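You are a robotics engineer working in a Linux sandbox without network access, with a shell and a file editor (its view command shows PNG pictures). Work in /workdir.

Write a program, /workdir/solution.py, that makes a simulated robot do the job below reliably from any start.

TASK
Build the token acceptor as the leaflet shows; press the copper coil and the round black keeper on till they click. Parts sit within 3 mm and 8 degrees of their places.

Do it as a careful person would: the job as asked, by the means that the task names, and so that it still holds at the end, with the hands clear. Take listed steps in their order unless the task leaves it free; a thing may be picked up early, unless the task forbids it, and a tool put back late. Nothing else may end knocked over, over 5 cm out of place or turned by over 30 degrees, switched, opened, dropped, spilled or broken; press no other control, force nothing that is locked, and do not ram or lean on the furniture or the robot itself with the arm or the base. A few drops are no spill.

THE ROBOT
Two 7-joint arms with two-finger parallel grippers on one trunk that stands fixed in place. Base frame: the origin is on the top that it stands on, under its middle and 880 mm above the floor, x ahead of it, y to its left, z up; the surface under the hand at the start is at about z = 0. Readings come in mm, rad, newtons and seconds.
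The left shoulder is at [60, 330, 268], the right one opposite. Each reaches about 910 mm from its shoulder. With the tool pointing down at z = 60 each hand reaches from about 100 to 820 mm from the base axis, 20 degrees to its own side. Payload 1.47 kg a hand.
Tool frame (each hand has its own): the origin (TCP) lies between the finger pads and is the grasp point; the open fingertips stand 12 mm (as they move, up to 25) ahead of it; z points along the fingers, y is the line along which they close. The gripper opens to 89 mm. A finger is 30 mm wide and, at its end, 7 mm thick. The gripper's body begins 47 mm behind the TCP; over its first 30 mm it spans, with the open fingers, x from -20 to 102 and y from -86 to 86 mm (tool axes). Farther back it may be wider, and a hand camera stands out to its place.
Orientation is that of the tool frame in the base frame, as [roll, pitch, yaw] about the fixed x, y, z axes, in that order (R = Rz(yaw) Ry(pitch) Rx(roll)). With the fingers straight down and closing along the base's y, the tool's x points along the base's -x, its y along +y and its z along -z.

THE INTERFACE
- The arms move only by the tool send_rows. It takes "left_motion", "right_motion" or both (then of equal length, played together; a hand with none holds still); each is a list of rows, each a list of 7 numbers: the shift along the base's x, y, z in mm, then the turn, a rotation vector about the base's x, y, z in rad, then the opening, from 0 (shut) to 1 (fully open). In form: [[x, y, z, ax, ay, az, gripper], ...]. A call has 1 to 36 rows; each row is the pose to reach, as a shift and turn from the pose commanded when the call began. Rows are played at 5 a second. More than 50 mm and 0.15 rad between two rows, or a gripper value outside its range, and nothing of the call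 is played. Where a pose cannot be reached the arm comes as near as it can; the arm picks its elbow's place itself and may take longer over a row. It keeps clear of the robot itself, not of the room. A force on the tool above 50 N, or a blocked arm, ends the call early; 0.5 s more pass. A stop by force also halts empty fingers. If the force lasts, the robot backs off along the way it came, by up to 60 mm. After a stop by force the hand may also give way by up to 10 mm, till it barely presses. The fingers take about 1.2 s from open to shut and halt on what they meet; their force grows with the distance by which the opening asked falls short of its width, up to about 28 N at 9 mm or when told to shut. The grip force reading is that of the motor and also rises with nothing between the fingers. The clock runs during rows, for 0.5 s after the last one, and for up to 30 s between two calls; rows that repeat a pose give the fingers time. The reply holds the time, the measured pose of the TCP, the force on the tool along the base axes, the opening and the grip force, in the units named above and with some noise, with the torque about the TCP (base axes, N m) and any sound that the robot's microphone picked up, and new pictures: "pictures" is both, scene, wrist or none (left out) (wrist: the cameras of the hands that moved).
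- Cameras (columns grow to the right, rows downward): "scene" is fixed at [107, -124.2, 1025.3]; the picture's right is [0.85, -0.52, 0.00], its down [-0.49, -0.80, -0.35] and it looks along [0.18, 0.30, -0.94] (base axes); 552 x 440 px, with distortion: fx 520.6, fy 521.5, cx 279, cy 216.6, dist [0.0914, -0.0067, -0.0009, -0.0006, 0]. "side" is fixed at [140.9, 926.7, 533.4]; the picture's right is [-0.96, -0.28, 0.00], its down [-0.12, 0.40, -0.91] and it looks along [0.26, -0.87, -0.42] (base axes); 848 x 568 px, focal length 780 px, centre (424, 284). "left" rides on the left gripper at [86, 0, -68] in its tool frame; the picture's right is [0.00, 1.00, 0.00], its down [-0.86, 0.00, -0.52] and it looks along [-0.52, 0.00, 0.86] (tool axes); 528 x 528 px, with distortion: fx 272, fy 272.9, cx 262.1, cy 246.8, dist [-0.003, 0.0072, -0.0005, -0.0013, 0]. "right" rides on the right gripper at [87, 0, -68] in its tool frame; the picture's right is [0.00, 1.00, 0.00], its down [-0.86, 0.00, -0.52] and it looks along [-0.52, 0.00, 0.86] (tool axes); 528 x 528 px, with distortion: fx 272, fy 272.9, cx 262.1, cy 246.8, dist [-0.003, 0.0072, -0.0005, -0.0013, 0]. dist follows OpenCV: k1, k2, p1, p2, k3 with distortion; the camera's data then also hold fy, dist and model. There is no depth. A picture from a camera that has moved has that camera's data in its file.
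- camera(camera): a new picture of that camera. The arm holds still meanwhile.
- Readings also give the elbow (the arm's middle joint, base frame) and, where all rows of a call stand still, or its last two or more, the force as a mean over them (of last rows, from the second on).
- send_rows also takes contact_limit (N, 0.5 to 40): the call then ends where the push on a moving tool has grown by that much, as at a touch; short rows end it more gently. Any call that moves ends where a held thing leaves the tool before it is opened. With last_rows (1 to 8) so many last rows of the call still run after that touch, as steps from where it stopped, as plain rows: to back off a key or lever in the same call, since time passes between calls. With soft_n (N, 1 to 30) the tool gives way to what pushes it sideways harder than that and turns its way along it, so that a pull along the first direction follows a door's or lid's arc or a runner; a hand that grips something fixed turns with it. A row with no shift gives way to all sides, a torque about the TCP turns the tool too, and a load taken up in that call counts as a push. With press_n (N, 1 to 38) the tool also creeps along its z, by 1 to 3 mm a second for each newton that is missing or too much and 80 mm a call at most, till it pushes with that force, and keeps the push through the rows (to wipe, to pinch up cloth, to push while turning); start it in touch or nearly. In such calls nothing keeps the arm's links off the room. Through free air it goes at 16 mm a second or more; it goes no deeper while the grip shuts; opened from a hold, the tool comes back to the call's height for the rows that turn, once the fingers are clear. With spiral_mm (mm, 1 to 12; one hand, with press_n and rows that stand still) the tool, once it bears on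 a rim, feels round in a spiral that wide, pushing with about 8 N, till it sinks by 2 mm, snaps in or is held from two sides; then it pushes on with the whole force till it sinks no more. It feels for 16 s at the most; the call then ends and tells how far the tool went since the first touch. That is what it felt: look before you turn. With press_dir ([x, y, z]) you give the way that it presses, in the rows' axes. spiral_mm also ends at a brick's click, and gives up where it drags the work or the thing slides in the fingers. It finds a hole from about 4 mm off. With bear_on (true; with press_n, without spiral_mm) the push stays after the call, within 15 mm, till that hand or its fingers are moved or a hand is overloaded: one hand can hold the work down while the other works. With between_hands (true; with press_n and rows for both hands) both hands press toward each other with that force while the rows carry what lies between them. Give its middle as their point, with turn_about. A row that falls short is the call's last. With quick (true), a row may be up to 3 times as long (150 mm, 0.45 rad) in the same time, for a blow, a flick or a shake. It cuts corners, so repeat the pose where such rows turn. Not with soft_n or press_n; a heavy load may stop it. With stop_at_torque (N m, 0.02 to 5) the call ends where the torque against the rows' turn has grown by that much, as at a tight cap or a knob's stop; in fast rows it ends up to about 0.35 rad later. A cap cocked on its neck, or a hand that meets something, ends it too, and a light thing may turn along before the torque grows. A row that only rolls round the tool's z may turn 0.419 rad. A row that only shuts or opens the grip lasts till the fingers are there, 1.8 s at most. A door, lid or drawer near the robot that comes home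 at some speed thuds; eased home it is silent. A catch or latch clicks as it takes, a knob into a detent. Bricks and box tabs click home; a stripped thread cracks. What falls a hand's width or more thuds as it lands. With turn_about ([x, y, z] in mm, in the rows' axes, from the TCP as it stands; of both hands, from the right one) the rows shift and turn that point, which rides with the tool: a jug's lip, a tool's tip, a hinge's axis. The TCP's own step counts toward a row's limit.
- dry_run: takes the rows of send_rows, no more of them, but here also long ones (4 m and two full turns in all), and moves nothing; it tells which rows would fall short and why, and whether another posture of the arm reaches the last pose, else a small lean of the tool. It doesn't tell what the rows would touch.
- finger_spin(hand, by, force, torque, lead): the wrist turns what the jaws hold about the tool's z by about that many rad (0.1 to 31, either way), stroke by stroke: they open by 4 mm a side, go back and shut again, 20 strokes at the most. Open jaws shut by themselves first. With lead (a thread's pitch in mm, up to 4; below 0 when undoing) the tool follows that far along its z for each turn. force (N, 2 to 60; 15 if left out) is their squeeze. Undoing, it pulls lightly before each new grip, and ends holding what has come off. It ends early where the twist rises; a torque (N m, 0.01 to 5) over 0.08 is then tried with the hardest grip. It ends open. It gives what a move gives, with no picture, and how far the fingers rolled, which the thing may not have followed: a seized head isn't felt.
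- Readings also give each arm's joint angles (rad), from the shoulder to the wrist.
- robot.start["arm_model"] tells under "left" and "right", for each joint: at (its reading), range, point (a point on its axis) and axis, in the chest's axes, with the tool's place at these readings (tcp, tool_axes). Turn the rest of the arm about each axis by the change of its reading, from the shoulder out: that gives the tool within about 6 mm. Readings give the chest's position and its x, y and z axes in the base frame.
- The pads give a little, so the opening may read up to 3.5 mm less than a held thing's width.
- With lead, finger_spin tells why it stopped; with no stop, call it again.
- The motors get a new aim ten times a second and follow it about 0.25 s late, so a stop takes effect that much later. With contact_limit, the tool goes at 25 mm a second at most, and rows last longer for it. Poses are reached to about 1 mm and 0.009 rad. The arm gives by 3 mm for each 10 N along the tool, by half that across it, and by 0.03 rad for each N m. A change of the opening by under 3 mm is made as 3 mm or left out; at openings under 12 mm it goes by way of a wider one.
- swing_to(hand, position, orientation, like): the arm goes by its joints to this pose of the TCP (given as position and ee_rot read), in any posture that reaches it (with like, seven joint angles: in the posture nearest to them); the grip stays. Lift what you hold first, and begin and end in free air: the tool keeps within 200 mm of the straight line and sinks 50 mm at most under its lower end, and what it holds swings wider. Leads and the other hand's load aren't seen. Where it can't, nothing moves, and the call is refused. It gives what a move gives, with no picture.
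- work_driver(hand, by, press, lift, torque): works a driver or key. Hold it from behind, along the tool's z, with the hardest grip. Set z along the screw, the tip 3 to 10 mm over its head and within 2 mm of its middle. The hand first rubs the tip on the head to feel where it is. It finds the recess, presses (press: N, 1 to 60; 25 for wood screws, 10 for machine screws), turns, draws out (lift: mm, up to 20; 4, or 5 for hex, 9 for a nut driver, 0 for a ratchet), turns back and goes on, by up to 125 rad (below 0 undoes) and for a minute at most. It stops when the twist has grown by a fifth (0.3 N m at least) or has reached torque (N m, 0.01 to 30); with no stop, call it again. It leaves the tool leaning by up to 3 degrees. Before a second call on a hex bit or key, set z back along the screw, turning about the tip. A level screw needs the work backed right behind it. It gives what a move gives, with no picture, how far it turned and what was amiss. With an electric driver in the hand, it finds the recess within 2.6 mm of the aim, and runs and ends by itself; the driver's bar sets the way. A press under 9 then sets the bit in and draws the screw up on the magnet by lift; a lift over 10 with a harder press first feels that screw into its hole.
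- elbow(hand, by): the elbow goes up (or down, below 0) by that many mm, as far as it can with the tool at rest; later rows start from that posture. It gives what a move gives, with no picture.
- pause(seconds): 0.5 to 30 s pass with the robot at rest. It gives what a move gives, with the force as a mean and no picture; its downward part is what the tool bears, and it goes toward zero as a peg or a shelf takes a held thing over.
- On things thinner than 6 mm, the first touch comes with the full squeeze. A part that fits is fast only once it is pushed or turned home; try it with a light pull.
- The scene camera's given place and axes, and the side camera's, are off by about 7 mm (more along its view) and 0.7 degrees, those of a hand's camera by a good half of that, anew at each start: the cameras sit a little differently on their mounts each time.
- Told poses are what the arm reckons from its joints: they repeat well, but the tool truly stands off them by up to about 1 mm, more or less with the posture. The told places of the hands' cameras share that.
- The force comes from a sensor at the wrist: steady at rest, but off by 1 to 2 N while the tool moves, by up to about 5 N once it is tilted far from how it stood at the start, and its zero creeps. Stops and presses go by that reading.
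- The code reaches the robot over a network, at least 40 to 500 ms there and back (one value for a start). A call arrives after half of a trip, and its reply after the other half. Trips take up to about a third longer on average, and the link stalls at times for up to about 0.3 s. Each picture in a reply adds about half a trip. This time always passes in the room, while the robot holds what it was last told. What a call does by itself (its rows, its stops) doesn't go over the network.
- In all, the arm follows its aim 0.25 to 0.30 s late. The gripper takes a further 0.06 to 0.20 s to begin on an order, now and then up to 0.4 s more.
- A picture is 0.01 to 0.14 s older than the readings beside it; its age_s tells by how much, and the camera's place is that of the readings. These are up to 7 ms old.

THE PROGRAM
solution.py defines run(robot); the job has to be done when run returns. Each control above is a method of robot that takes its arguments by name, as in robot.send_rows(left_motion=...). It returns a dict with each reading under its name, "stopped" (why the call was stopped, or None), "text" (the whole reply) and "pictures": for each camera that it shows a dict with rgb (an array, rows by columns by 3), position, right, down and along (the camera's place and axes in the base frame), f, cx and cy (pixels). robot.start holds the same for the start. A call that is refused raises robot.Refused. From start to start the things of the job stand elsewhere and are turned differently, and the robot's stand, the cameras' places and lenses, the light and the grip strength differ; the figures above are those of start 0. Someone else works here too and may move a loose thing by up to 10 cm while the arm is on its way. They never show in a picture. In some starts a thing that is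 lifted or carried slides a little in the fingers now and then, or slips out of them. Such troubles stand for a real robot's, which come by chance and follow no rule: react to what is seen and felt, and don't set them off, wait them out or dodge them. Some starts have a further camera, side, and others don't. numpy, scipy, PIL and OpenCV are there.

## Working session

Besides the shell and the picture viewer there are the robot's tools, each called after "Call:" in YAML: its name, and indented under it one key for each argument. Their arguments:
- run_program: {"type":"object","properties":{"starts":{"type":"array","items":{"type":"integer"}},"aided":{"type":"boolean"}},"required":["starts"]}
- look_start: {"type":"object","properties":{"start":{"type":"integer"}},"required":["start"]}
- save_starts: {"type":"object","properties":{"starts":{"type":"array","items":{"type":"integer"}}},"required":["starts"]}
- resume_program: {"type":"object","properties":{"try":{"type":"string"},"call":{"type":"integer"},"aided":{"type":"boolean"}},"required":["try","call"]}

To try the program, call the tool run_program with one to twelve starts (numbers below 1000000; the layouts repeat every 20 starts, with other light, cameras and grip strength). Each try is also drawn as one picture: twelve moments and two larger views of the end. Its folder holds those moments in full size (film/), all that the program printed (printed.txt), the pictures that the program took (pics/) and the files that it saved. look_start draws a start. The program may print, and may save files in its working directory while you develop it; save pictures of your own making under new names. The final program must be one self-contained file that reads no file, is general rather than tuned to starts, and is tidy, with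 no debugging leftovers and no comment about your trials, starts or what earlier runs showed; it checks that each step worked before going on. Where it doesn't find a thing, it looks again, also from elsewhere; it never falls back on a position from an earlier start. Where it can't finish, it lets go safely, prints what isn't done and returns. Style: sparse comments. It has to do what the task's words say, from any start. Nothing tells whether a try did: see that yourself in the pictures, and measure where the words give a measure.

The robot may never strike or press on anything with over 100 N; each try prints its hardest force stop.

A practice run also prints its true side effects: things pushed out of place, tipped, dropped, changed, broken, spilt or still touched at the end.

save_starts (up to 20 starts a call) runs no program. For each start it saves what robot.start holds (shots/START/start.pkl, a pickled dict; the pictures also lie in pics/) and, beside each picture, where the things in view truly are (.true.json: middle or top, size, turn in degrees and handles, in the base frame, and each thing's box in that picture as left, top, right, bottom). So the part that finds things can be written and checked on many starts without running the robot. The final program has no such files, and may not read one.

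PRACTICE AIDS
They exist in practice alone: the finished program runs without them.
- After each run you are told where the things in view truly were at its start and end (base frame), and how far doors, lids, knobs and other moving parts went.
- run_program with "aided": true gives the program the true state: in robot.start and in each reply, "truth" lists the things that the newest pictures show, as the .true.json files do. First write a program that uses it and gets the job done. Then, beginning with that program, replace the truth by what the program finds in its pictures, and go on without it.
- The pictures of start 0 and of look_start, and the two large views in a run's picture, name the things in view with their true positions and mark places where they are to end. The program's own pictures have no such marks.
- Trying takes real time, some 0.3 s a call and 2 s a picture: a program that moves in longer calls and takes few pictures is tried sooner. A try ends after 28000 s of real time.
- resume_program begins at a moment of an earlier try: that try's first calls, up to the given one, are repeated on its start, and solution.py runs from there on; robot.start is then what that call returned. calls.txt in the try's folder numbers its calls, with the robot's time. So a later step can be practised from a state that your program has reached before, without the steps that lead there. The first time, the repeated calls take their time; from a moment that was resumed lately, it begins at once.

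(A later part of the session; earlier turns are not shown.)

View /workdir/out/a.png

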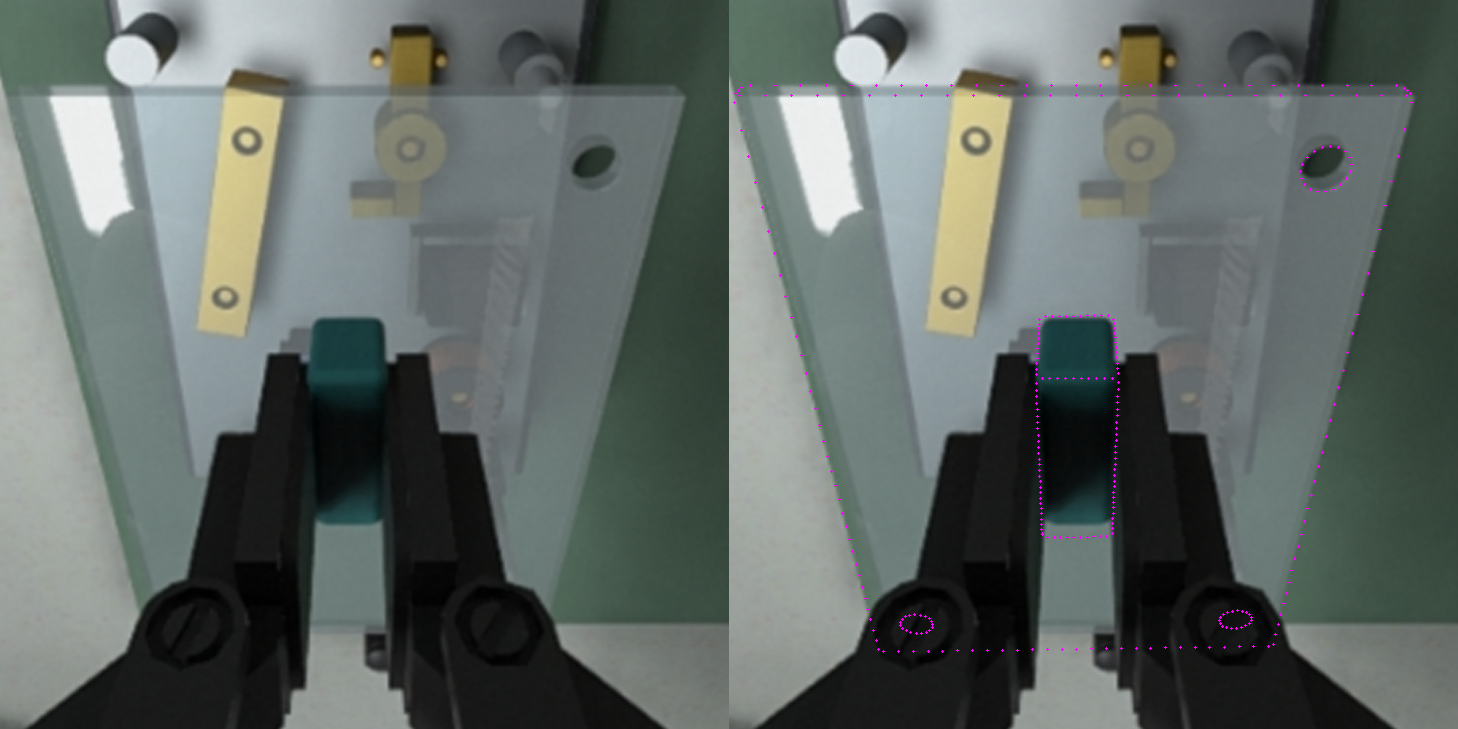

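```bash
cd /workdir; wc -l src/*; cat src/header.txt; cat src/a_geom.py src/b_models.py
```

```text
      0 src/__pycache__
    195 src/a_geom.py
    111 src/b_models.py
    302 src/c_view.py
    229 src/d_find.py
    187 src/e_hand.py
    219 src/f_plan.py
    378 src/g_job.py
      4 src/header.txt
     65 src/z_dev.py
   1690 total
"""Build the token acceptor: find the parts with the hand cameras, fit them in the leaflet's order, press two home.

Lengths are in mm, poses are 4 x 4 matrices in the base frame, and plain angles are in degrees.
"""
import functools
import itertools

import cv2
import numpy as np
from scipy import ndimage
from scipy.spatial.transform import Rotation

X, Y, Z = np.eye(3)


# ---------------------------------------------------------------- poses and solids

def turn(axis, degrees):
    return Rotation.from_rotvec(np.radians(degrees) * np.asarray(axis, float)).as_matrix()


def pose(R=None, p=(0, 0, 0)):
    T = np.eye(4)
    T[:3, :3] = np.eye(3) if R is None else R
    T[:3, 3] = p
    return T


def inv(T):
    return pose(T[:3, :3].T, -T[:3, :3].T @ T[:3, 3])


def carry(T, points):
    return np.asarray(points, float) @ T[:3, :3].T + T[:3, 3]


def shifted(T, shift):
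    return pose(T[:3, :3], T[:3, 3] + shift)


def nudged(T, step):
    """T shifted by step[:3] and turned about its own origin by the rotation vector step[3:]."""
    return pose(Rotation.from_rotvec(step[3:]).as_matrix() @ T[:3, :3], T[:3, 3] + step[:3])


def offset(T, origin):
    return np.r_[T[:3, 3] - origin[:3, 3], Rotation.from_matrix(T[:3, :3] @ origin[:3, :3].T).as_rotvec()]


def apart(A, B):
    """Distance in mm and angle in degrees between two poses."""
    step = offset(A, B)
    return np.linalg.norm(step[:3]), np.degrees(np.linalg.norm(step[3:]))


def unit(v):
    v = np.asarray(v, float)
    return v / np.maximum(np.linalg.norm(v, axis=-1, keepdims=True), 1e-12)


def angle(a, b):
    return np.degrees(np.arccos(np.clip(unit(a) @ unit(b), -1, 1)))


def aligning(a, b):
    """The least turn that takes direction a to direction b."""
    axis = np.cross(a, b)
    if np.linalg.norm(axis) < 1e-9:
        axis = np.cross(a, X if abs(a[0]) < 0.9 else Y)
    return turn(unit(axis), angle(a, b))


def box(x0, x1, y0, y1, z0, z1, colour=None):
    lo, hi = np.array([x0, y0, z0], float), np.array([x1, y1, z1], float)
    return False, (lo + hi) / 2, (hi - lo) / 2, colour


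def rod(x, y, radius, z0, z1, colour=None):
    return True, np.array([x, y, (z0 + z1) / 2]), np.array([radius, radius, (z1 - z0) / 2]), colour


SIGNS = np.array(list(itertools.product((-1, 1), repeat=3)), float)


def circle(count):
    a = (np.arange(count) + 0.5) * 2 * np.pi / count
    return np.c_[np.cos(a), np.sin(a), np.zeros(count)]


class Shape:
    """A union of boxes and upright rods, with upright holes; the smooth ones among the solids show no edges."""

    def __init__(self, solids, holes=(), spacing=1.2, smooth=()):
        self.round = np.array([s[0] for s in solids])
        self.centre = np.array([s[1] for s in solids])
        self.half = np.array([s[2] for s in solids])
        self.colour = [s[3] for s in solids]
        self.holes = list(holes)
        self.spacing, self.smooth = spacing, smooth
        self.hulls = [c + (np.r_[circle(20) - Z, circle(20) + Z] if r else SIGNS) * h for r, c, h, _ in solids]
        self.corners = np.vstack(self.hulls)
        self.radius = np.linalg.norm(self.corners, axis=1).max()
        edges = []
        for index, (is_round, c, h, _) in enumerate(solids):
            if is_round:
                edges += [self._rim(c + s * h[2] * Z, h[0], 1, s * Z, index) for s in (-1, 1)]
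                continue
            for k, sa, sb in itertools.product(range(3), (-1, 1), (-1, 1)):
                along, a, b = np.eye(3)[[k, (k + 1) % 3, (k + 2) % 3]]
                edges.append(self._line(c + (sa * a + sb * b) * h, along, h[k], sa * a, sb * b, index))
        for x, y, radius, z, side in self.holes:
            edges.append(self._rim(np.array([x, y, z]), radius, -1, side * Z, -1))
        self.edges = [np.concatenate(column) for column in zip(*edges)]

    def _line(self, middle, along, half, face_a, face_b, owner):
        count = max(1, int(round(2 * half / min(self.spacing * max(1, half / 16), 4))))
        reach = max(half - 0.9, 0)
        points = middle + np.outer(np.linspace(-reach, reach, count) if count > 1 else [0], along)
        return (points, *(np.tile(v, (count, 1)) for v in (along, face_a, face_b)), np.full(count, owner))

    def _rim(self, middle, radius, outward, face, owner):
        count = max(8, int(round(2 * np.pi * radius / self.spacing)))
        ring = circle(count)
        return middle + radius * ring, np.cross(Z, ring), outward * ring, np.tile(face, (count, 1)), np.full(count, owner)

    def painted(self, colour):
        return np.array([own in (("black", "copper") if colour == "coil" else (colour,)) for own in self.colour])

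    def outline(self, eye):
        """Edge samples seen from eye: points, tangents, the two faces' normals and the solid they belong to."""
        edges = [self.edges]
        for index in np.flatnonzero(self.round):
            c, h = self.centre[index], self.half[index]
            toward = (eye - c) * [1, 1, 0]
            distance = np.linalg.norm(toward)
            if distance > 1.5 * h[0] and h[2] > 1.2:
                for side in (-1, 1):
                    out = turn(Z, side * np.degrees(np.arccos(h[0] / distance))) @ toward / distance
                    lean = 0.5 * toward / distance
                    edges.append(self._line(c + h[0] * out, Z, h[2], out + lean, out - lean, index))
        edges = [np.concatenate(column) for column in zip(*edges)]
        return [column[~np.isin(edges[4], self.smooth)] for column in edges]

    def skin(self):
        """Points all over the solids, closer together on thin ones, and their normals."""
        points, normals = [], []
        for c, h in zip(self.centre, self.half):
            pitch = np.clip(0.55 * h.min(), 2, 7 if h.min() < 40 else 14)
            for k, side in itertools.product(range(3), (-1, 1)):
                lines = [[side * h[k]] if j == k else np.linspace(-h[j], h[j], int(2 * h[j] / pitch) + 2) for j in range(3)]
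                face = c + np.stack(np.meshgrid(*lines), -1).reshape(-1, 3)
                points.append(face)
                normals.append(np.tile(side * np.eye(3)[k], (len(face), 1)))
        return np.vstack(points), np.vstack(normals)

    def spans(self, start, way, grow=0.0):
        """Where the rays start + t * way enter and leave each solid."""
        o = np.atleast_2d(start)[:, None, :] - self.centre
        d = np.atleast_2d(way)[:, None, :]
        d = np.where(np.abs(d) < 1e-9, 1e-9, d)
        h = np.maximum(self.half + grow, 0.01)
        t0, t1 = (-h - o) / d, (h - o) / d
        near, far = np.minimum(t0, t1), np.maximum(t0, t1)
        enter, leave = near.max(2), far.min(2)
        if self.round.any():
            r = self.round
            a = (d[..., :2] ** 2).sum(2)
            b = (o[:, r, :2] * d[..., :2]).sum(2)
            square = b * b - a * ((o[:, r, :2] ** 2).sum(2) - h[r, 0] ** 2)
            root = np.sqrt(np.maximum(square, 0))
            enter[:, r] = np.maximum(near[:, r, 2], (-b - root) / a)
            leave[:, r] = np.where(square > 0, np.minimum(far[:, r, 2], (-b + root) / a), -np.inf)
        return enter, leave

    def hides(self, points, eye, grow=-0.06):
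        enter, leave = self.spans(points, eye - points, grow)
        return ((enter < leave) & (leave > 0) & (enter < 1)).any(1)

    def first_hit(self, start, way):
        """The solid that each ray meets first (-1 for none) and how far along."""
        enter, leave = self.spans(start, way)
        enter = np.where((enter < leave) & (leave > 0), enter, np.inf)
        depth = enter.min(1)
        return np.where(np.isfinite(depth), enter.argmin(1), -1), depth

    def distance(self, points):
        q = points[:, None, :] - self.centre
        d = np.abs(q) - self.half
        r = self.round
        d[:, r, 0] = np.hypot(q[:, r, 0], q[:, r, 1]) - self.half[r, 0]
        d[:, r, 1] = -1e3
        return (np.linalg.norm(np.maximum(d, 0), axis=2) + np.minimum(d.max(2), 0)).min(1)


def bore(x, y, radius, z0, z1):
    return [(x, y, radius, z0, -1), (x, y, radius, z1, 1)]


from a_geom import *


# ---------------------------------------------------------------- what things look like

class Part:
    """A loose part in its own frame; place is in the chassis' frame and grips are (closing axis, width), best first."""

    def __init__(self, name, colour, solids, holes, place, grips, alike=(), entry=10.0, is_round=False, smooth=()):
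        self.name, self.colour, self.place, self.grips = name, colour, place, grips
        self.shape = Shape(solids, holes, smooth=smooth)
        self.alike = [pose(R) for R in (np.eye(3), *alike)]
        self.entry, self.is_round = entry, is_round
        self.patch = np.flatnonzero(self.shape.painted(colour))
        volumes = self.shape.half[self.patch].prod(1)
        self.middle = volumes @ self.shape.centre[self.patch] / volumes.sum()
        self.area = (8 * volumes.sum()) ** (2 / 3)

    def centre(self, T):
        return carry(T, self.middle)

    def nearest(self, T, other):
        """Of the poses in which the part looks as it does in T, the one nearest to other."""
        poses = [T @ twin for twin in self.alike]
        if self.is_round:
            poses = [pose(aligning(other[:3, 2], P[:3, 2]) @ other[:3, :3], P[:3, 3]) for P in poses]
        return min(poses, key=lambda P: apart(P, other)[1])


def seat(x, y, z, yaw=0.0):
    return pose(turn(Z, yaw), (x, y, z))


HALF_TURNS = [turn(axis, 180) for axis in (X, Y, Z)]
RADIAL = [turn(Z, degrees) @ Y for degrees in range(0, 180, 20)]

MAGNET = Part("slug magnet", "black", [box(-10.75, 10.75, -7.75, 7.75, -7.75, 7.75, "black")], [], seat(28, 4, 49.5),
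              [(Y, 16), (Z, 16), (X, 22)], entry=5.5,
              alike=HALF_TURNS + [turn(X, 90) @ R for R in (np.eye(3), *HALF_TURNS)])
ROCKER = Part("weighing rocker", "yellow",
              [rod(0, 0, 7.5, -7, 7, "yellow"), box(-22, -6, -4, 4, -7, 3, "yellow"),
               box(6, 18, -3, 3, -7, 3, "yellow"), box(13, 18, -13, -3, -7, 3, "yellow")],
              bore(0, 0, 2.9, -7, 7), seat(12, 40, 48.5, -90),
              [(turn(Z, degrees) @ Y, 15) for degrees in (0, -4, -8, 8)] + [(Z, 14), (X, 40)], entry=12.5)
RAIL = Part("token rail", "yellow", [box(-31, 31, -6, 6, -6, 6, "yellow")],
            bore(-20, 0, 3, -6, 6) + bore(20, 0, 3, -6, 6), seat(-26, 22, 47.5, 78),
            [(Y, 12), (Z, 12), (X, 62)], alike=HALF_TURNS, entry=11.5)
COIL = Part("lockout coil", "coil",
            [rod(0, 0, 10.5, -6.4, 6.4, "copper"), rod(0, 0, 11, 6.4, 7.5, "black"), rod(0, 0, 11, -7.5, -6.4, "black")],
            bore(0, 0, 3.3, -7.5, 7.5), seat(27, -28, 49), [(axis, 22) for axis in RADIAL] + [(Z, 15)],
            alike=HALF_TURNS[:1], entry=11.5, is_round=True)
SWITCH = Part("credit switch", "blue",
              [box(-15, 15, -8, 8, -6, 6, "blue"), box(-13, -8, -10.7, -8, -2.7, 2.7, "red")]
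              + [box(15, 23, y - 0.6, y + 0.6, -3, 3, "yellow") for y in (-5, 0, 5)],
              bore(-9, 0, 2.4, -6, 6) + bore(9, 0, 2.4, -6, 6), seat(-9, -30, 47.5, -90), [(Y, 16), (Z, 12), (X, 38)], entry=12)
PLATE = Part("gate plate", "teal", [box(-30, 6, -6, 6, 4, 19, "teal"), box(-67, 67, -46, 46, 0, 4)],
             [(x, y, 3.6, 4, 1) for x, y in ((-56, 36), (56, 36), (56, -36))], seat(0, 0, 59.5, -90), [(Y, 12)], entry=25.5)
LEVER = Part("return lever", "red", [box(-45, 43, -7, 7, -5.5, 5.5, "red"), box(-26, -12, -30, -7, -5.5, 5.5, "red")],
             bore(-36, 0, 3.6, -5.5, 5.5) + bore(36, 0, 3.6, -5.5, 5.5), seat(0, -56, 69), [(Y, 14), (Z, 11), (Y, 37)], entry=21.5)
KEEPER = Part("lever keeper", "black", [rod(0, 0, 7.9, -7.2, 6.4, "black"), rod(0, 0, 5, -8, 8, "black")], [(0, 0, 3.3, -8, -1)],
              seat(36, -56, 82.5), [(axis, 16) for axis in RADIAL] + [(Z, 16)], entry=10.5, is_round=True, smooth=[1])
PARTS = [MAGNET, ROCKER, RAIL, COIL, SWITCH, PLATE, LEVER, KEEPER]
PRESSED, INSIDE, ON_TOP = [COIL, KEEPER], PARTS[:5], PARTS[6:]

DECK_TOP, PLATE_TOP = 41.5, 63.5
PINS = [(-30.16, 2.44, 2.4, 50.7), (-21.84, 41.56, 2.4, 50.7), (-9, -39, 1.9, 51.2), (-9, -21, 1.9, 51.2),
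        (12, 40, 2.4, 52.7), (27, -28, 2.9, 51.7), (5.5, 56, 1.2, 45.7), (18.5, 56, 1.2, 45.7)]
CHASSIS = Shape(
    [box(-48, 48, -70, 70, 36.5, DECK_TOP), box(-52, 52, -75, 75, 12, 36), box(-48, 48, 70, 74.5, 36.5, 49.5),
     box(-55, 55, 75.3, 78.6, 17.5, 73.5), box(13.5, 16, -7.5, 15.5, DECK_TOP, 47), box(40, 42.5, -7.5, 15.5, DECK_TOP, 47),
     box(16, 40, -7.5, -5, DECK_TOP, 47), box(16, 40, 13, 15.5, DECK_TOP, 47)]
    + [rod(x, y, radius, DECK_TOP, top) for x, y, radius, top in PINS]
    + [rod(x, y, 5, DECK_TOP, 59.5) for x, y in ((36, -56), (36, 56), (-36, -56), (-41, 60))]
    + [rod(36, -56, 3, 59.5, 84.5), rod(36, 56, 3, 59.5, 68), rod(-36, -56, 3, 59.5, 68)], spacing=2)
WALLS, FIRST_PIN = (2, 3), 8
DECK = Shape([box(-48, 48, -70, 70, DECK_TOP - 0.1, DECK_TOP)], spacing=4)
BOARD_TOP = 12.0
BOARD = Shape([box(-90, 220, -190, 190, 0, BOARD_TOP)], spacing=4)
BACKDROP = Shape([box(236 + 8 * k, 400, -600, 600, 0, 11.5 * (k + 1)) for k in range(16)]
                 + [box(240, 400, -600, -65, 0, 120), box(221, 400, -600, -185, 0, 48), box(120, 400, -650, -395, 0, 160),
                    box(-200, 400, 510, 650, 0, 90), box(-200, 400, -700, -600, 0, 160)], spacing=50)
FEET = Shape([rod(60, 330, 68, 0, 260), rod(60, -330, 68, 0, 260), rod(0, 0, 50, 0, 50), rod(0, 0, 24, 0, 400),
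              box(-60, 83, -27, 27, 0, 118)], spacing=50)


class Bench:
    """The frames of the work board and of the chassis, which may slide on it."""

    def __init__(self, frame):
        self.board = self.chassis = frame

    def seat(self, part):
        return self.chassis @ part.place


def fingertip(gap):
    """How far the fingertips stand ahead of the TCP."""
    return np.sqrt(55 ** 2 - (gap / 2 - 8.9) ** 2) - 30


@functools.lru_cache(200)
def gripper(gap, whole=False):
    """The fingers and the palm in the tool's frame; whole adds the camera and the wrist."""
    tip, inner = fingertip(gap), gap / 2
    solids = [box(-half, half, *sorted([side * (inner + near), side * (inner + far)]), tip - back, tip - front)
              for side in (-1, 1) for half, near, far, back, front in
              ((15, 0, 7, 41, 0), (5, 7, 12, 12, 5), (8.5, 7, 13.5, 45, 10), (15, 3, 26, 60, 38), (15, 0, 48, 88, 58))]
    solids.append(box(-31, 31, -53, 53, -150, -46))
    if whole:
        solids += [box(68, 104, -23, 23, -95, -47), box(-58, -30, -25, 25, -140, -82), rod(0, 0, 50, -290, -150)]
    return Shape(solids, spacing=9)wc: src/__pycache__: Is a directory
```

```bash
cd /workdir; cat src/c_view.py src/d_find.py
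```

```text
from b_models import *


# ---------------------------------------------------------------- pictures

def ramp(value, low, high):
    """-1 at low and beyond, 1 at high and beyond."""
    return np.clip(2 * (value - low) / (high - low) - 1, -1, 1)


def sample(image, uv, how=cv2.INTER_LINEAR):
    uv = uv.astype(np.float32)
    return cv2.remap(image, uv[..., 0], uv[..., 1], how)


def camera_pose(picture):
    u, _, v = np.linalg.svd(np.array([picture[axis] for axis in ("right", "down", "along")], float).T)
    return pose(u @ v, picture["position"])


BOARD_TINT = np.array([-0.19, -0.13])
TABLE_TINT = np.array([-0.01, -0.02])


class View:
    """A picture, where it was taken from, and the things (shape, pose) that may stand in the way."""

    def __init__(self, picture, mount=np.eye(4), blockers=()):
        self.told = camera_pose(picture)
        self.T = self.told @ mount
        self.blockers = list(blockers)
        self.focal = np.array([picture["f"], picture.get("fy", picture["f"])], float)
        self.centre = np.array([picture["cx"], picture["cy"]], float)
        self.dist = np.array(picture.get("dist", np.zeros(5)), float)
        self.rgb = picture["rgb"].astype(np.float32)
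        self.size = np.array(self.rgb.shape[1::-1])
        self.image = cv2.GaussianBlur(self.rgb, (0, 0), 0.6)
        logs = np.log(cv2.GaussianBlur(self.rgb, (0, 0), 0.8) + 8)
        self.tint = logs[..., ::2] - logs[..., 1:2]
        self.light = logs.mean(2)
        self.maps = {}

    @property
    def eye(self):
        return self.T[:3, 3]

    def pixels(self, local):
        xy = local[..., :2] / np.maximum(local[..., 2:], 5)
        near = np.clip(xy, -1.2, 1.2)
        x, y = near[..., 0], near[..., 1]
        r2 = x * x + y * y
        k1, k2, p1, p2, k3 = self.dist
        bend = np.stack([2 * p1 * x * y + p2 * (r2 + 2 * x * x), p1 * (r2 + 2 * y * y) + 2 * p2 * x * y], -1)
        return (xy + near * (r2 * (k1 + r2 * (k2 + r2 * k3)))[..., None] + bend) * self.focal + self.centre

    def project(self, points):
        return self.pixels(carry(inv(self.T), points))

    def rays(self, uv):
        local = np.concatenate([(uv - self.centre) / self.focal, np.ones(uv.shape[:-1] + (1,))], -1)
        for _ in range(2):
            local[..., :2] += (uv - self.pixels(local * 10)) / self.focal
        return local @ self.T[:3, :3].T

    def on_level(self, uv, height):
        way = self.rays(uv)
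        return self.eye + way * ((height - self.eye[2]) / np.minimum(way[..., 2:], -1e-3))

    def scale(self, point):
        """Pixels for a millimetre at a point."""
        return self.focal[0] / max((point - self.eye) @ self.T[:3, 2], 5)

    def shows(self, points, margin=4):
        uv = self.project(points)
        return ((uv > margin) & (uv < self.size - 1 - margin)).all(-1)

    def blocked(self, points, own=None):
        hidden = np.zeros(len(points), bool)
        for shape, T in self.blockers:
            if shape is not own:
                hidden |= shape.hides(carry(inv(T), points), carry(inv(T), self.eye), 0.4)
        return hidden

    def cover(self, shape, T, solids=None, grow=0, corner=(0, 0), size=None):
        """The pixels that a shape covers."""
        mask = np.zeros(tuple((self.size if size is None else size)[::-1]), np.uint8)
        local = inv(self.T) @ T
        for index in range(len(shape.hulls)) if solids is None else solids:
            points = carry(local, shape.hulls[index])
            if points[:, 2].max() > 20:
                hull = cv2.convexHull(np.round((self.pixels(points) - corner) * 16).astype(np.int32))
                cv2.fillConvexPoly(mask, hull, 1, shift=4)
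        return (cv2.dilate(mask, np.ones((2 * grow + 1,) * 2, np.uint8)) if grow else mask) > 0

    def segment(self, bench):
        """Score each pixel from -1 to 1 for each of the parts' colours; 0 where nothing can be told."""
        grid = np.stack(np.meshgrid(*(np.arange(n, dtype=float) for n in self.size // 2)), -1) * 2 + 0.5
        spots = [cv2.resize(carry(inv(bench.board), self.on_level(grid, z)).astype(np.float32), tuple(self.size))
                 for z in (0, BOARD_TOP)]
        beyond = [(np.abs(spot[..., :2] - BOARD.centre[0, :2]) - BOARD.half[0, :2]).max(2) for spot in spots]
        board, table = beyond[1] < -1.5, np.minimum(*beyond) > 1.5
        unknown = np.zeros_like(board)
        for shape, T in self.blockers:
            if shape is not CHASSIS:
                unknown |= self.cover(shape, T, grow=2)
        chassis = self.cover(CHASSIS, bench.chassis, grow=3)
        fittings = self.cover(CHASSIS, bench.chassis, range(FIRST_PIN, len(CHASSIS.hulls)), grow=2)
        deck = cv2.erode(self.cover(DECK, bench.chassis).astype(np.uint8), np.ones((5, 5), np.uint8)) > 0
        deck &= ~fittings & ~self.cover(CHASSIS, bench.chassis, WALLS, grow=3)
        bare = in_field(spots[0], bench.board) & ~unknown & ~chassis
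        self.clear = bare | chassis & ~unknown
        casts = np.r_[self.tint[board & bare][::7] - BOARD_TINT, self.tint[table & bare][::21] - TABLE_TINT]
        a, b = np.moveaxis(self.tint - (np.median(casts, 0) if len(casts) > 50 else 0), 2, 0)
        window = cv2.getStructuringElement(cv2.MORPH_RECT, (41, 41))
        around = cv2.resize(cv2.morphologyEx(cv2.GaussianBlur(self.light, (0, 0), 1.5)[::2, ::2], cv2.MORPH_CLOSE, window),
                            tuple(self.size))
        grey = np.minimum(ramp(a + 0.7 * b, -0.24, -0.06), ramp(np.hypot(a, b), 0.32, 0.16))
        dark = ramp(around - self.light + 0.55 * (board & ~chassis), 0.3, 0.7)
        black = np.minimum(grey, dark)
        copper = np.minimum.reduce([ramp(a, 0.02, 0.16), ramp(-b - 0.25 * a, -0.04, 0.08), ramp(a + 0.4 * b, -0.08, 0.04)])
        maps = {"black": black, "copper": copper, "coil": np.maximum(black, copper),
                "yellow": np.minimum.reduce([ramp(-b, 0.16, 0.3), ramp(a, -0.12, 0.04), ramp(-b - 1.2 * a, -0.05, 0.08)]),
                "red": np.minimum(ramp(a, 0.12, 0.36), ramp(0.4 * a + b, -0.08, 0.04)),
                "blue": np.minimum(ramp(b, 0.06, 0.24), ramp(b - a, 0.2, 0.4)),
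                "teal": np.minimum.reduce([ramp(b - a, 0.16, 0.38), ramp(a, -0.15, -0.35), ramp(0.4 * a + b, 0.05, -0.05)])}
        for colour, score in maps.items():
            doubt = unknown | fittings if colour == "yellow" else unknown
            if colour in ("black", "copper", "coil"):
                doubt = unknown | np.where(chassis, ~deck, (beyond[0] < 1.5) & (beyond[1] > -1.5))
            self.maps[colour] = np.where(doubt & ((score > 0) | unknown), 0, score).astype(np.float32)
        return self


def in_field(points, frame):
    """Whether points in the board's frame lie on the free part of the table, where loose parts are looked for."""
    x, y = points[..., 0], points[..., 1]
    base = carry(frame, points)
    feet = np.minimum(np.hypot(base[..., 0] - 60, np.abs(base[..., 1]) - 330), np.hypot(base[..., 0], base[..., 1]))
    return (x > -200) & (x < 232) & (np.abs(y) < 350) & (feet > 72)


# ---------------------------------------------------------------- fitting shapes to pictures

class Trace:
    """The edges of a shape as a view should show them; local is the shape's pose from the camera."""

    def __init__(self, view, shape, local):
        self.view, self.shape, self.local = view, shape, local
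        self.eye = inv(local)[:3, 3]
        points, tangents, face_a, face_b, owners = shape.outline(self.eye)
        seen = carry(local, points)
        uv = view.pixels(seen)
        keep = (seen[:, 2] > 20) & ((uv > 4) & (uv < view.size - 5)).all(1)
        keep[keep] = ~shape.hides(points[keep], self.eye)
        keep[keep] = ~view.blocked(carry(view.T, seen[keep]), shape)
        step = view.pixels(carry(local, points + 0.1 * tangents)) - uv
        keep &= np.linalg.norm(step, axis=1) > 0.03
        self.points, self.owners, self.uv, self.along = points[keep], owners[keep], uv[keep], unit(step[keep])
        self.outward = unit(face_a + face_b)[keep]
        across = self.along[:, ::-1] * [1, -1]
        outer = view.pixels(carry(local, self.points + 0.1 * self.outward)) - self.uv
        self.across = across * np.where((across * outer).sum(1) < 0, -1, 1)[:, None]
        sight = self.eye - self.points
        self.turning = (face_a[keep] * sight).sum(1) * (face_b[keep] * sight).sum(1) < 0

    def _profiles(self, image, steps, how=cv2.INTER_LINEAR):
        line = self.uv[:, None] + self.across[:, None] * steps[:, None]
        return sum(sample(image, line + side * self.along[:, None], how) for side in (-0.7, 0, 0.7)) / 3

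    def to_edges(self, reach):
        """For each sample, how far across it the picture has an edge, and the weight of that."""
        steps = np.arange(-reach - 1, reach + 1.01, 0.5)
        profiles = self._profiles(self.view.image, steps, cv2.INTER_CUBIC)
        slope = np.linalg.norm(profiles[:, 2:] - profiles[:, :-2], axis=2)
        peaks = (slope[:, 1:-1] >= slope[:, 2:]) & (slope[:, 1:-1] > slope[:, :-2])
        merit = peaks * np.sqrt(slope[:, 1:-1]) * np.exp(-0.5 * (steps[2:-2] / (0.6 * reach)) ** 2)
        best, rows = merit.argmax(1) + 1, np.arange(len(merit))
        before, peak, after = (slope[rows, best + k] for k in (-1, 0, 1))
        shift = steps[best + 1] + 0.25 * (before - after) / np.minimum(before - 2 * peak + after, -1e-6)
        between = self.uv[None] - self.uv[:, None]
        beside, ahead = (np.abs((between * way[:, None]).sum(2)) for way in (self.across, self.along))
        crowded = ((beside > 0.6) & (beside < 2.8) & (ahead < 0.7 * beside + 1) & (beside > 0.8 * ahead)
                   & (np.abs(self.along @ self.along.T) > 0.8)).any(1)
        self.trust = np.where(crowded, 0.15, 1.0)
        return np.clip(shift, -reach, reach), np.clip((peak - 3) / 10, 0, 1) * (merit.max(1) > 0) * self.trust

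    def to_contour(self, reach, colour):
        """The same for the border of a coloured patch, along the shape's silhouette."""
        patch = np.r_[self.shape.painted(colour), False]
        past = self.view.rays(self.uv + 1.5 * self.across) @ (self.view.T @ self.local)[:3, :3]
        outer = self.turning & patch[self.owners] & ~patch[self.shape.first_hit(self.eye, past)[0]]
        steps = np.arange(-reach - 2, reach + 2.01, 0.5)
        gain = np.cumsum(self._profiles(self.view.maps[colour], steps), 1) / 2
        inner = np.arange(4, len(steps) - 4)
        contrast = np.minimum(gain[:, inner] - gain[:, inner - 4], gain[:, inner] - gain[:, inner + 4]) / 2
        best = (contrast - 0.4 * np.abs(steps[inner]) / reach).argmax(1)
        return steps[inner][best] + 0.25, np.clip(1.6 * contrast[np.arange(len(best)), best], 0, 1) * outer

    def support(self, slack, inner):
        """How much edge the picture bears out, and how much is sought; inner weighs the edges off the silhouette."""
        if len(self.uv) < 5:
            return 0.0, 0.0
        shift, weight = self.to_edges(2)
        share = np.where(self.turning, 1, inner)
        return share @ (np.sqrt(weight * self.trust) * np.exp(-0.5 * (shift / slack) ** 2)), share @ self.trust


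def adjust(terms, spread, stages, start=None):
    """Find the numbers that bring edges onto pictures.

    terms: (view, shape, function from the numbers to the shape's pose from the camera); spread: how far each
    number is expected from 0; stages: (reach in pixels, colour whose patch is fitted or None for plain edges).
    """
    spread = np.asarray(spread, float)
    x = np.zeros(len(spread)) if start is None else start
    for reach, colour in stages:
        misses, weights, slopes = [], [], []
        for view, shape, local in terms:
            trace = Trace(view, shape, local(x))
            if len(trace.uv) < 5:
                continue
            shift, weight = trace.to_contour(reach, colour) if colour else trace.to_edges(reach)
            moved = np.array([carry(local(x + step), trace.points) for step in 1e-4 * np.eye(len(x))])
            slopes.append(((view.pixels(moved) - trace.uv) * trace.across).sum(2).T / 1e-4)
            misses.append(shift)
            weights.append(weight)
        if not misses:
            break
        miss, weight, slope = np.concatenate(misses), np.concatenate(weights), np.concatenate(slopes)
        noise = 0.6 + 0.25 * reach
        step = np.zeros(len(x))
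        for tolerance in np.geomspace(reach, max(0.35, reach / 5), 6):
            trust = weight / (1 + ((miss - slope @ step) / tolerance) ** 2) / noise ** 2
            step = np.linalg.solve(slope.T @ (slope * trust[:, None]) + np.diag(spread ** -2),
                                   slope.T @ (trust * miss) - x / spread ** 2)
        x = x + step
    return x


def edge_stages(*reaches):
    return [(reach, None) for reach in reaches]


def edge_support(views, shape, T, slack=0.7, inner=1.0):
    found, sought = np.sum([Trace(view, shape, inv(view.T) @ T).support(slack, inner) for view in views], 0)
    return found / max(sought, 10)


def slid(frame, x):
    return nudged(frame, np.array([x[0], x[1], 0, 0, 0, x[2]]))


def find_board(views):
    """The chassis' frame, roughly: where a green oblong with a gap for the chassis fits the pictures best."""
    cell = 4.0
    x, y = np.meshgrid(np.arange(-40, 720, cell), np.arange(-640, 640, cell), indexing="ij")
    points = np.stack([x, y, np.full_like(x, BOARD_TOP)], -1)
    votes, count = 0, 0
    for view in views:
        green = ramp(-view.tint.sum(2), 0.08, 0.3) * (np.abs(view.tint).max(2) < 0.45)
        for shape, T in view.blockers:
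            green[view.cover(shape, T, grow=2)] = 0
        seen = view.shows(points)
        votes, count = votes + sample(green, view.project(points)) * seen, count + seen
    top = (votes / np.maximum(count, 1)).astype(np.float32)
    u, v = np.meshgrid(np.arange(-60, 76) * cell, np.arange(-70, 71) * cell, indexing="ij")
    best = -np.inf, None
    for yaw in np.arange(-30, 31, 2):
        local = np.stack([u, v, np.zeros_like(u)], -1) @ turn(Z, yaw)
        beyond = (np.abs(local - BOARD.centre[0]) - BOARD.half[0])[..., :2].max(2)
        gap = (np.abs(local[..., 0]) < 55) & (np.abs(local[..., 1]) < 78)
        pattern = np.where(beyond < 0, np.where(gap, -1, 1), np.where(beyond < 20, -1, 0)).astype(np.float32)
        _, score, _, (j, i) = cv2.minMaxLoc(cv2.matchTemplate(top, pattern, cv2.TM_CCORR))
        if score > best[0]:
            best = score, seat(x[i + 60, 0], y[0, j + 70], 0, yaw)
    return best[1]


def calibrate(views, frame):
    """How the camera truly sits on its hand, and the chassis' frame, from views with the wrist turned."""
    def term(index):
        wander = slice(9 + 3 * index, 12 + 3 * index)
        return lambda x: inv(shifted(views[index].told, x[wander]) @ nudged(np.eye(4), x[3:9])) @ slid(frame, x)

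    spread = [20, 20, 0.1] + [4, 4, 6] + [0.012] * 3 + [0.2] * 3 * len(views)
    x = None
    for shapes, reaches in (((CHASSIS, BOARD), (14, 14, 10, 8, 6)), ((CHASSIS,), (4, 3, 2, 2))):
        terms = [(view, shape, term(index)) for index, view in enumerate(views) for shape in shapes]
        x = adjust(terms, spread, edge_stages(*reaches), x)
    return nudged(np.eye(4), x[3:9]), slid(frame, x)


def sighted(view, frame):
    """The chassis' frame as this view shows it; the arm stands off its reckoning differently in each posture."""
    back = inv(view.T)
    x = adjust([(view, CHASSIS, lambda x: back @ slid(frame, x))], (5, 5, 0.05), edge_stages(12, 9, 6, 4))
    found = []
    for start, doubt in ((frame, 0), (slid(frame, x), 0.03)):
        T = nudged(start, adjust([(view, CHASSIS, lambda x: back @ nudged(start, x))],
                                 (1, 1, 0.3, 0.002, 0.002, 0.006), edge_stages(4, 3, 2, 2)))
        found.append((edge_support([view], CHASSIS, T) - doubt, T))
    return max(found, key=lambda pair: pair[0])
from c_view import *
from z_dev import note  # DEV


# ---------------------------------------------------------------- finding the parts

def levels(part):
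    """The heights that a part may lie at: on the acceptor, on the board or on the table."""
    return PLATE_TOP if part in ON_TOP else DECK_TOP, BOARD_TOP, 0.0


def ground(part, points, bench):
    within = [(np.abs(carry(inv(T), points) - shape.centre[0]) < shape.half[0])[..., :2].all(-1)
              for shape, T in ((DECK, bench.chassis), (BOARD, bench.board))]
    return np.select(within, levels(part)[:2], 0.0)


def patches(part, views, bench):
    """Places where the views show a patch of about the part's colour and size."""
    groups = []
    for view in views:
        mask = cv2.morphologyEx(((view.maps[part.colour] > 0.45) & view.clear).astype(np.uint8), cv2.MORPH_OPEN,
                                np.ones((5, 5), np.uint8))
        _, _, boxes, middles = cv2.connectedComponentsWithStats(mask)
        for area, uv in zip(boxes[1:, cv2.CC_STAT_AREA], middles[1:]):
            for level in levels(part):
                point = view.on_level(uv, level + (11 if part is PLATE else 7))
                if ground(part, point, bench) >= level:
                    break
            if 0.35 < area / view.scale(point) ** 2 / part.area < 6:
                group = next((g for g in groups if np.linalg.norm((g[0] - point)[:2]) < 14), None)
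                groups.append([point]) if group is None else group.append(point)
    return [np.median(group, 0) for group in sorted(groups, key=len, reverse=True)]


def resting_turns(part, point, bench):
    """The ways that a part may lie at a point, each with the number of the face that it lies on."""
    local = carry(inv(bench.board), point)
    to_rim = np.abs(np.abs(local - BOARD.centre[0]) - BOARD.half[0])[:2]
    leans = [np.eye(3)]
    if to_rim.min() < part.shape.radius + 3 and part is not PLATE:
        k = to_rim.argmin()
        outward = bench.board[:3, k] * np.sign(local[k] - BOARD.centre[0, k])
        leans.append(turn(np.cross(Z, outward), 24))
    turns, known = [], np.zeros((0, 3 if part.is_round else 9))
    for lean, (face, up), yaw in itertools.product(leans, enumerate([Z] if part is PLATE else [Z, -Z, Y, -Y, X, -X]),
                                                   range(0, 360, 15)):
        R = lean @ turn(Z, yaw) @ aligning(up, Z)
        twins = np.array([(R @ twin[:3, :3])[:, 2 if part.is_round else slice(None)].ravel() for twin in part.alike])
        if not (np.abs(known - twins[0]).max(1) < 0.02).any():
            turns.append((face, R))
            known = np.r_[known, twins]
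    return turns


def guesses(part, views, point, bench):
    """Poses near point whose silhouettes match the part's patch best."""
    turns = resting_turns(part, point, bench)
    hulls = [part.shape.hulls[k] - part.middle for k in part.patch]
    extent = max(np.linalg.norm(hull, axis=1).max() for hull in hulls)
    rotations = np.array([R for _, R in turns])
    scores, normal, target = np.zeros(len(turns)), np.zeros((len(turns), 3, 3)), np.zeros((len(turns), 3))
    for view in views:
        zoom = min(1.0, max(1.0, 14 / extent) / view.scale(point))
        half = int(1.25 * extent * view.scale(point) * zoom) + 4
        slack = int((7 + 0.25 * extent) * view.scale(point) * zoom) + 1
        middle = view.project(point)
        steps = np.arange(-half - slack, half + slack + 1) / zoom
        window = sample(view.maps[part.colour], np.stack(np.meshgrid(steps, steps), -1) + middle)
        outlines = [np.round(((view.project(np.einsum("nij,pj->npi", rotations, hull) + point) - middle) * zoom + half) * 16)
                    .astype(np.int32) for hull in hulls]
        found = np.zeros((len(turns), 2))
        for n in range(len(turns)):
            inside = np.zeros((2 * half + 1,) * 2, np.uint8)
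            for outline in outlines:
                cv2.fillConvexPoly(inside, cv2.convexHull(outline[n]), 1, shift=4)
            ring = cv2.dilate(inside, np.ones((5, 5), np.uint8)) - inside
            pattern = (inside / max(inside.sum(), 1) - ring / max(ring.sum(), 1)).astype(np.float32)
            _, score, _, found[n] = cv2.minMaxLoc(cv2.matchTemplate(window, pattern, cv2.TM_CCORR))
            scores[n] += score
        way = unit(view.rays(middle + (found - slack) / zoom))
        across = np.eye(3) - way[:, :, None] * way[:, None, :]
        normal += across
        target += across @ view.eye
    normal += 0.01 * np.eye(3)
    centres = np.linalg.solve(normal, (target + 0.01 * point)[..., None])[..., 0]
    chosen, faces = [], set()
    for n in np.argsort(-scores):
        face, R = turns[n]
        T = pose(R, centres[n] - R @ part.middle)
        new_face = face not in faces and scores[n] > 0.8 * scores.max()
        if (len(chosen) < 4 or new_face) and all(apart(part.nearest(T, P), P)[1] > 20 for P in chosen):
            chosen.append(T)
            faces.add(face)
    return chosen


def refine(part, views, T, spread, axes=np.eye(3), reach=6):
    """Fit the part's pose to the views; spread is how far it may be off, along and about the given axes."""
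    centre = part.centre(T)

    def moved(x):
        R = Rotation.from_rotvec(axes @ x[3:]).as_matrix()
        return pose(R @ T[:3, :3], centre + axes @ x[:3] + R @ (T[:3, 3] - centre))

    terms = [(view, part.shape, lambda x, back=inv(view.T): back @ moved(x)) for view in views]
    coarse = [(r, part.colour) for r in (reach, 0.75 * reach, 0.5 * reach) if r >= 3]
    return moved(adjust(terms, spread, coarse + edge_stages(*(6, 5, 4) * (part is PLATE), 3, 2.5, 2, 1.5)))


def colour_marks(part, view, T):
    """How well the part's patch, its trimmings and its holes show: sums and weights for each."""
    shape, marks = part.shape, np.zeros((3, 2))
    corners = view.project(carry(T, np.vstack([shape.hulls[k] for k, own in enumerate(shape.colour) if own])))
    low, high = corners.min(0) - 6, corners.max(0) + 6
    pitch = max(1.0, np.sqrt(np.prod(high - low) / 3000))
    uv = np.stack(np.meshgrid(*(np.arange(a, b, pitch) for a, b in zip(low, high))), -1)
    eye = carry(inv(T), view.eye)
    solid = shape.first_hit(eye, view.rays(uv).reshape(-1, 3) @ T[:3, :3])[0].reshape(uv.shape[:2])
    inside = np.r_[shape.painted(part.colour), False][solid]
    if inside.sum() < 8:
        return marks
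    outside = ndimage.distance_transform_edt(~inside) * pitch
    shown = sample(view.maps[part.colour], uv)
    marks[0] = (shown[inside].mean() - shown[(outside > 1.4) & (outside < 5)].mean()) / 2, 1
    for colour in set(shape.colour) - {None, part.colour, "black"}:
        trim = np.r_[shape.painted(colour), False][solid]
        weight = min(1.0, trim.sum() * pitch ** 2 / 25)
        marks[1] += (weight * sample(view.maps[colour], uv)[trim].mean(), weight) if weight else 0
    for x, y, radius, z, side in shape.holes if part is not PLATE else ():
        middle = np.array([x, y, z])
        weight = np.clip(2.5 * side * unit(eye - middle)[2] - 0.4, 0, 1)
        if weight and view.shows(carry(T, middle)) and not view.blocked(carry(T, [middle]))[0]:
            core, rim = (sample(view.light, view.project(carry(T, middle + share * radius * circle(12)))[None]).mean()
                         for share in (0.45, 1.45))
            marks[2] += weight * ramp(rim - core, 0.0, 0.35), weight
    return marks


def likeness(part, views, T):
    """About 1 where the views show the part in pose T, and under SURE where they do not."""
    marks = sum(colour_marks(part, view, T) for view in views)
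    patch, trim, holes = marks[:, 0] / np.maximum(marks[:, 1], 1)
    return 0.6 * edge_support(views, part.shape, T) + 0.45 * patch + 0.08 * trim + 0.08 * holes


SURE = 0.62
LOOSE, FLAT = (6, 6, 4, 0.25, 0.25, 0.25), (6, 6, 0.5, 0.004, 0.004, 0.25)


def float_height(part, T, bench):
    """How far the part's lowest point is over what lies under it."""
    points = carry(T, part.shape.edges[0])
    return (points[:, 2] - ground(part, points, bench)).min()


def laid_flat(part, T, bench):
    """T tipped onto the nearest face and let down."""
    up = T[2, :3]
    face = np.round(unit(up * (np.abs(up) == np.abs(up).max())))
    if part.is_round and not face[2]:
        face = unit(up * [1, 1, 0])
    R = aligning(T[:3, :3] @ face, Z) @ T[:3, :3]
    flat = pose(R, part.centre(T) - R @ part.middle)
    bottom = carry(flat, part.shape.edges[0])[:, 2].min()
    return shifted(flat, Z * (ground(part, flat[:3, 3], bench) - bottom))


def locate(part, views, point, bench):
    """The likeliest pose of the part near point, and its likeness."""
    views = [view for view in views
             if view.shows(point, 10) and not view.blocked(point + 14 * unit(view.eye - point)[None])[0]]
    views = sorted(views, key=lambda view: -view.scale(point))[:3]

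    def fits(guess):
        loose = refine(part, views, guess, LOOSE)
        flat = refine(part, views, laid_flat(part, guess if part is PLATE else loose, bench), FLAT)
        return [(likeness(part, views, T) - doubt - 0.03 * np.clip(abs(float_height(part, T, bench)) - 2, 0, 4), T)
                for T, doubt in ((loose, 0.05), (flat, 0.0))]

    if not views:
        return 0.0, None
    found = [fit for guess in guesses(part, views, point, bench) for fit in fits(guess)]
    score, T = max(found, key=lambda pair: pair[0])
    if score > 0.5 and part in (ROCKER, SWITCH, PLATE, KEEPER):
        for R in HALF_TURNS[2:] if part is PLATE else HALF_TURNS[:1]:
            found += fits(T @ pose(R, part.middle - R @ part.middle))
    return max(found, key=lambda pair: pair[0])


def overlap(part, T, other, other_pose):
    return other.shape.distance(carry(inv(other_pose), [part.centre(T)]))[0] < 4


def identify(parts, views, bench, least=0.45):
    """Where the views show these parts; a patch goes to the part that fits it best."""
    fits, plain = [], {}
    for part in sorted(parts, key=lambda part: part.colour == "black"):
        for point in patches(part, views, bench)[:12]:
            if not any(other.shape.distance(carry(inv(T), [point]))[0] < 3 for other, T in plain.items() if other is not PLATE):
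                score, T = locate(part, views, point, bench)
                fits.append((score, T, part))
                if score > 0.74:
                    plain[part] = T
                    break
    found = {}
    for score, T, part in sorted(fits, key=lambda fit: -fit[0]):
        if score > least and part not in found and not any(overlap(part, T, *other) for other in found.items()):
            found[part] = T
    identify.fits = fits  # DEV
    return found


def pose_in_hand(part, view, at, held):
    """The part's pose in the tool, which is at at; held is how it was taken, but it may have slid and tipped since."""
    def fitted(start, spread):
        T = refine(part, [view], at @ start, spread, at[:3, :3], 0)
        return edge_support([view], part.shape, T, 1.1, 0.5), inv(at) @ T

    found = [fitted(held, (0.15, 0.3, 1.0, 0.01, 0.012, 0.02))]
    note("in hand", found[0][0], offset(found[0][1], held))  # DEV
    pivot = pose(p=part.centre(held) * [0, 1, 1])
    for slide, degrees in itertools.product((-2.5, 0, 2.5, 5, 7.5, 10), (0, -7, 7, -15, 15, -25, 25)):
        start = shifted(pivot @ pose(turn(Y, degrees)) @ inv(pivot) @ held, -slide * at[2, :3])
        score, T = fitted(start, (0.5, 0.3, 1.5, 0.01, 0.04, 0.02))
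        found.append((score - 0.065 - 0.004 * apart(T, held)[1], T))
    if max(f[0] for f in found[1:]) > found[0][0]:  # DEV
        note("slid?", max(f[0] for f in found[1:]), offset(max(found[1:], key=lambda f: f[0])[1], held))  # DEV
    return max(found, key=lambda pair: pair[0])[1]
```

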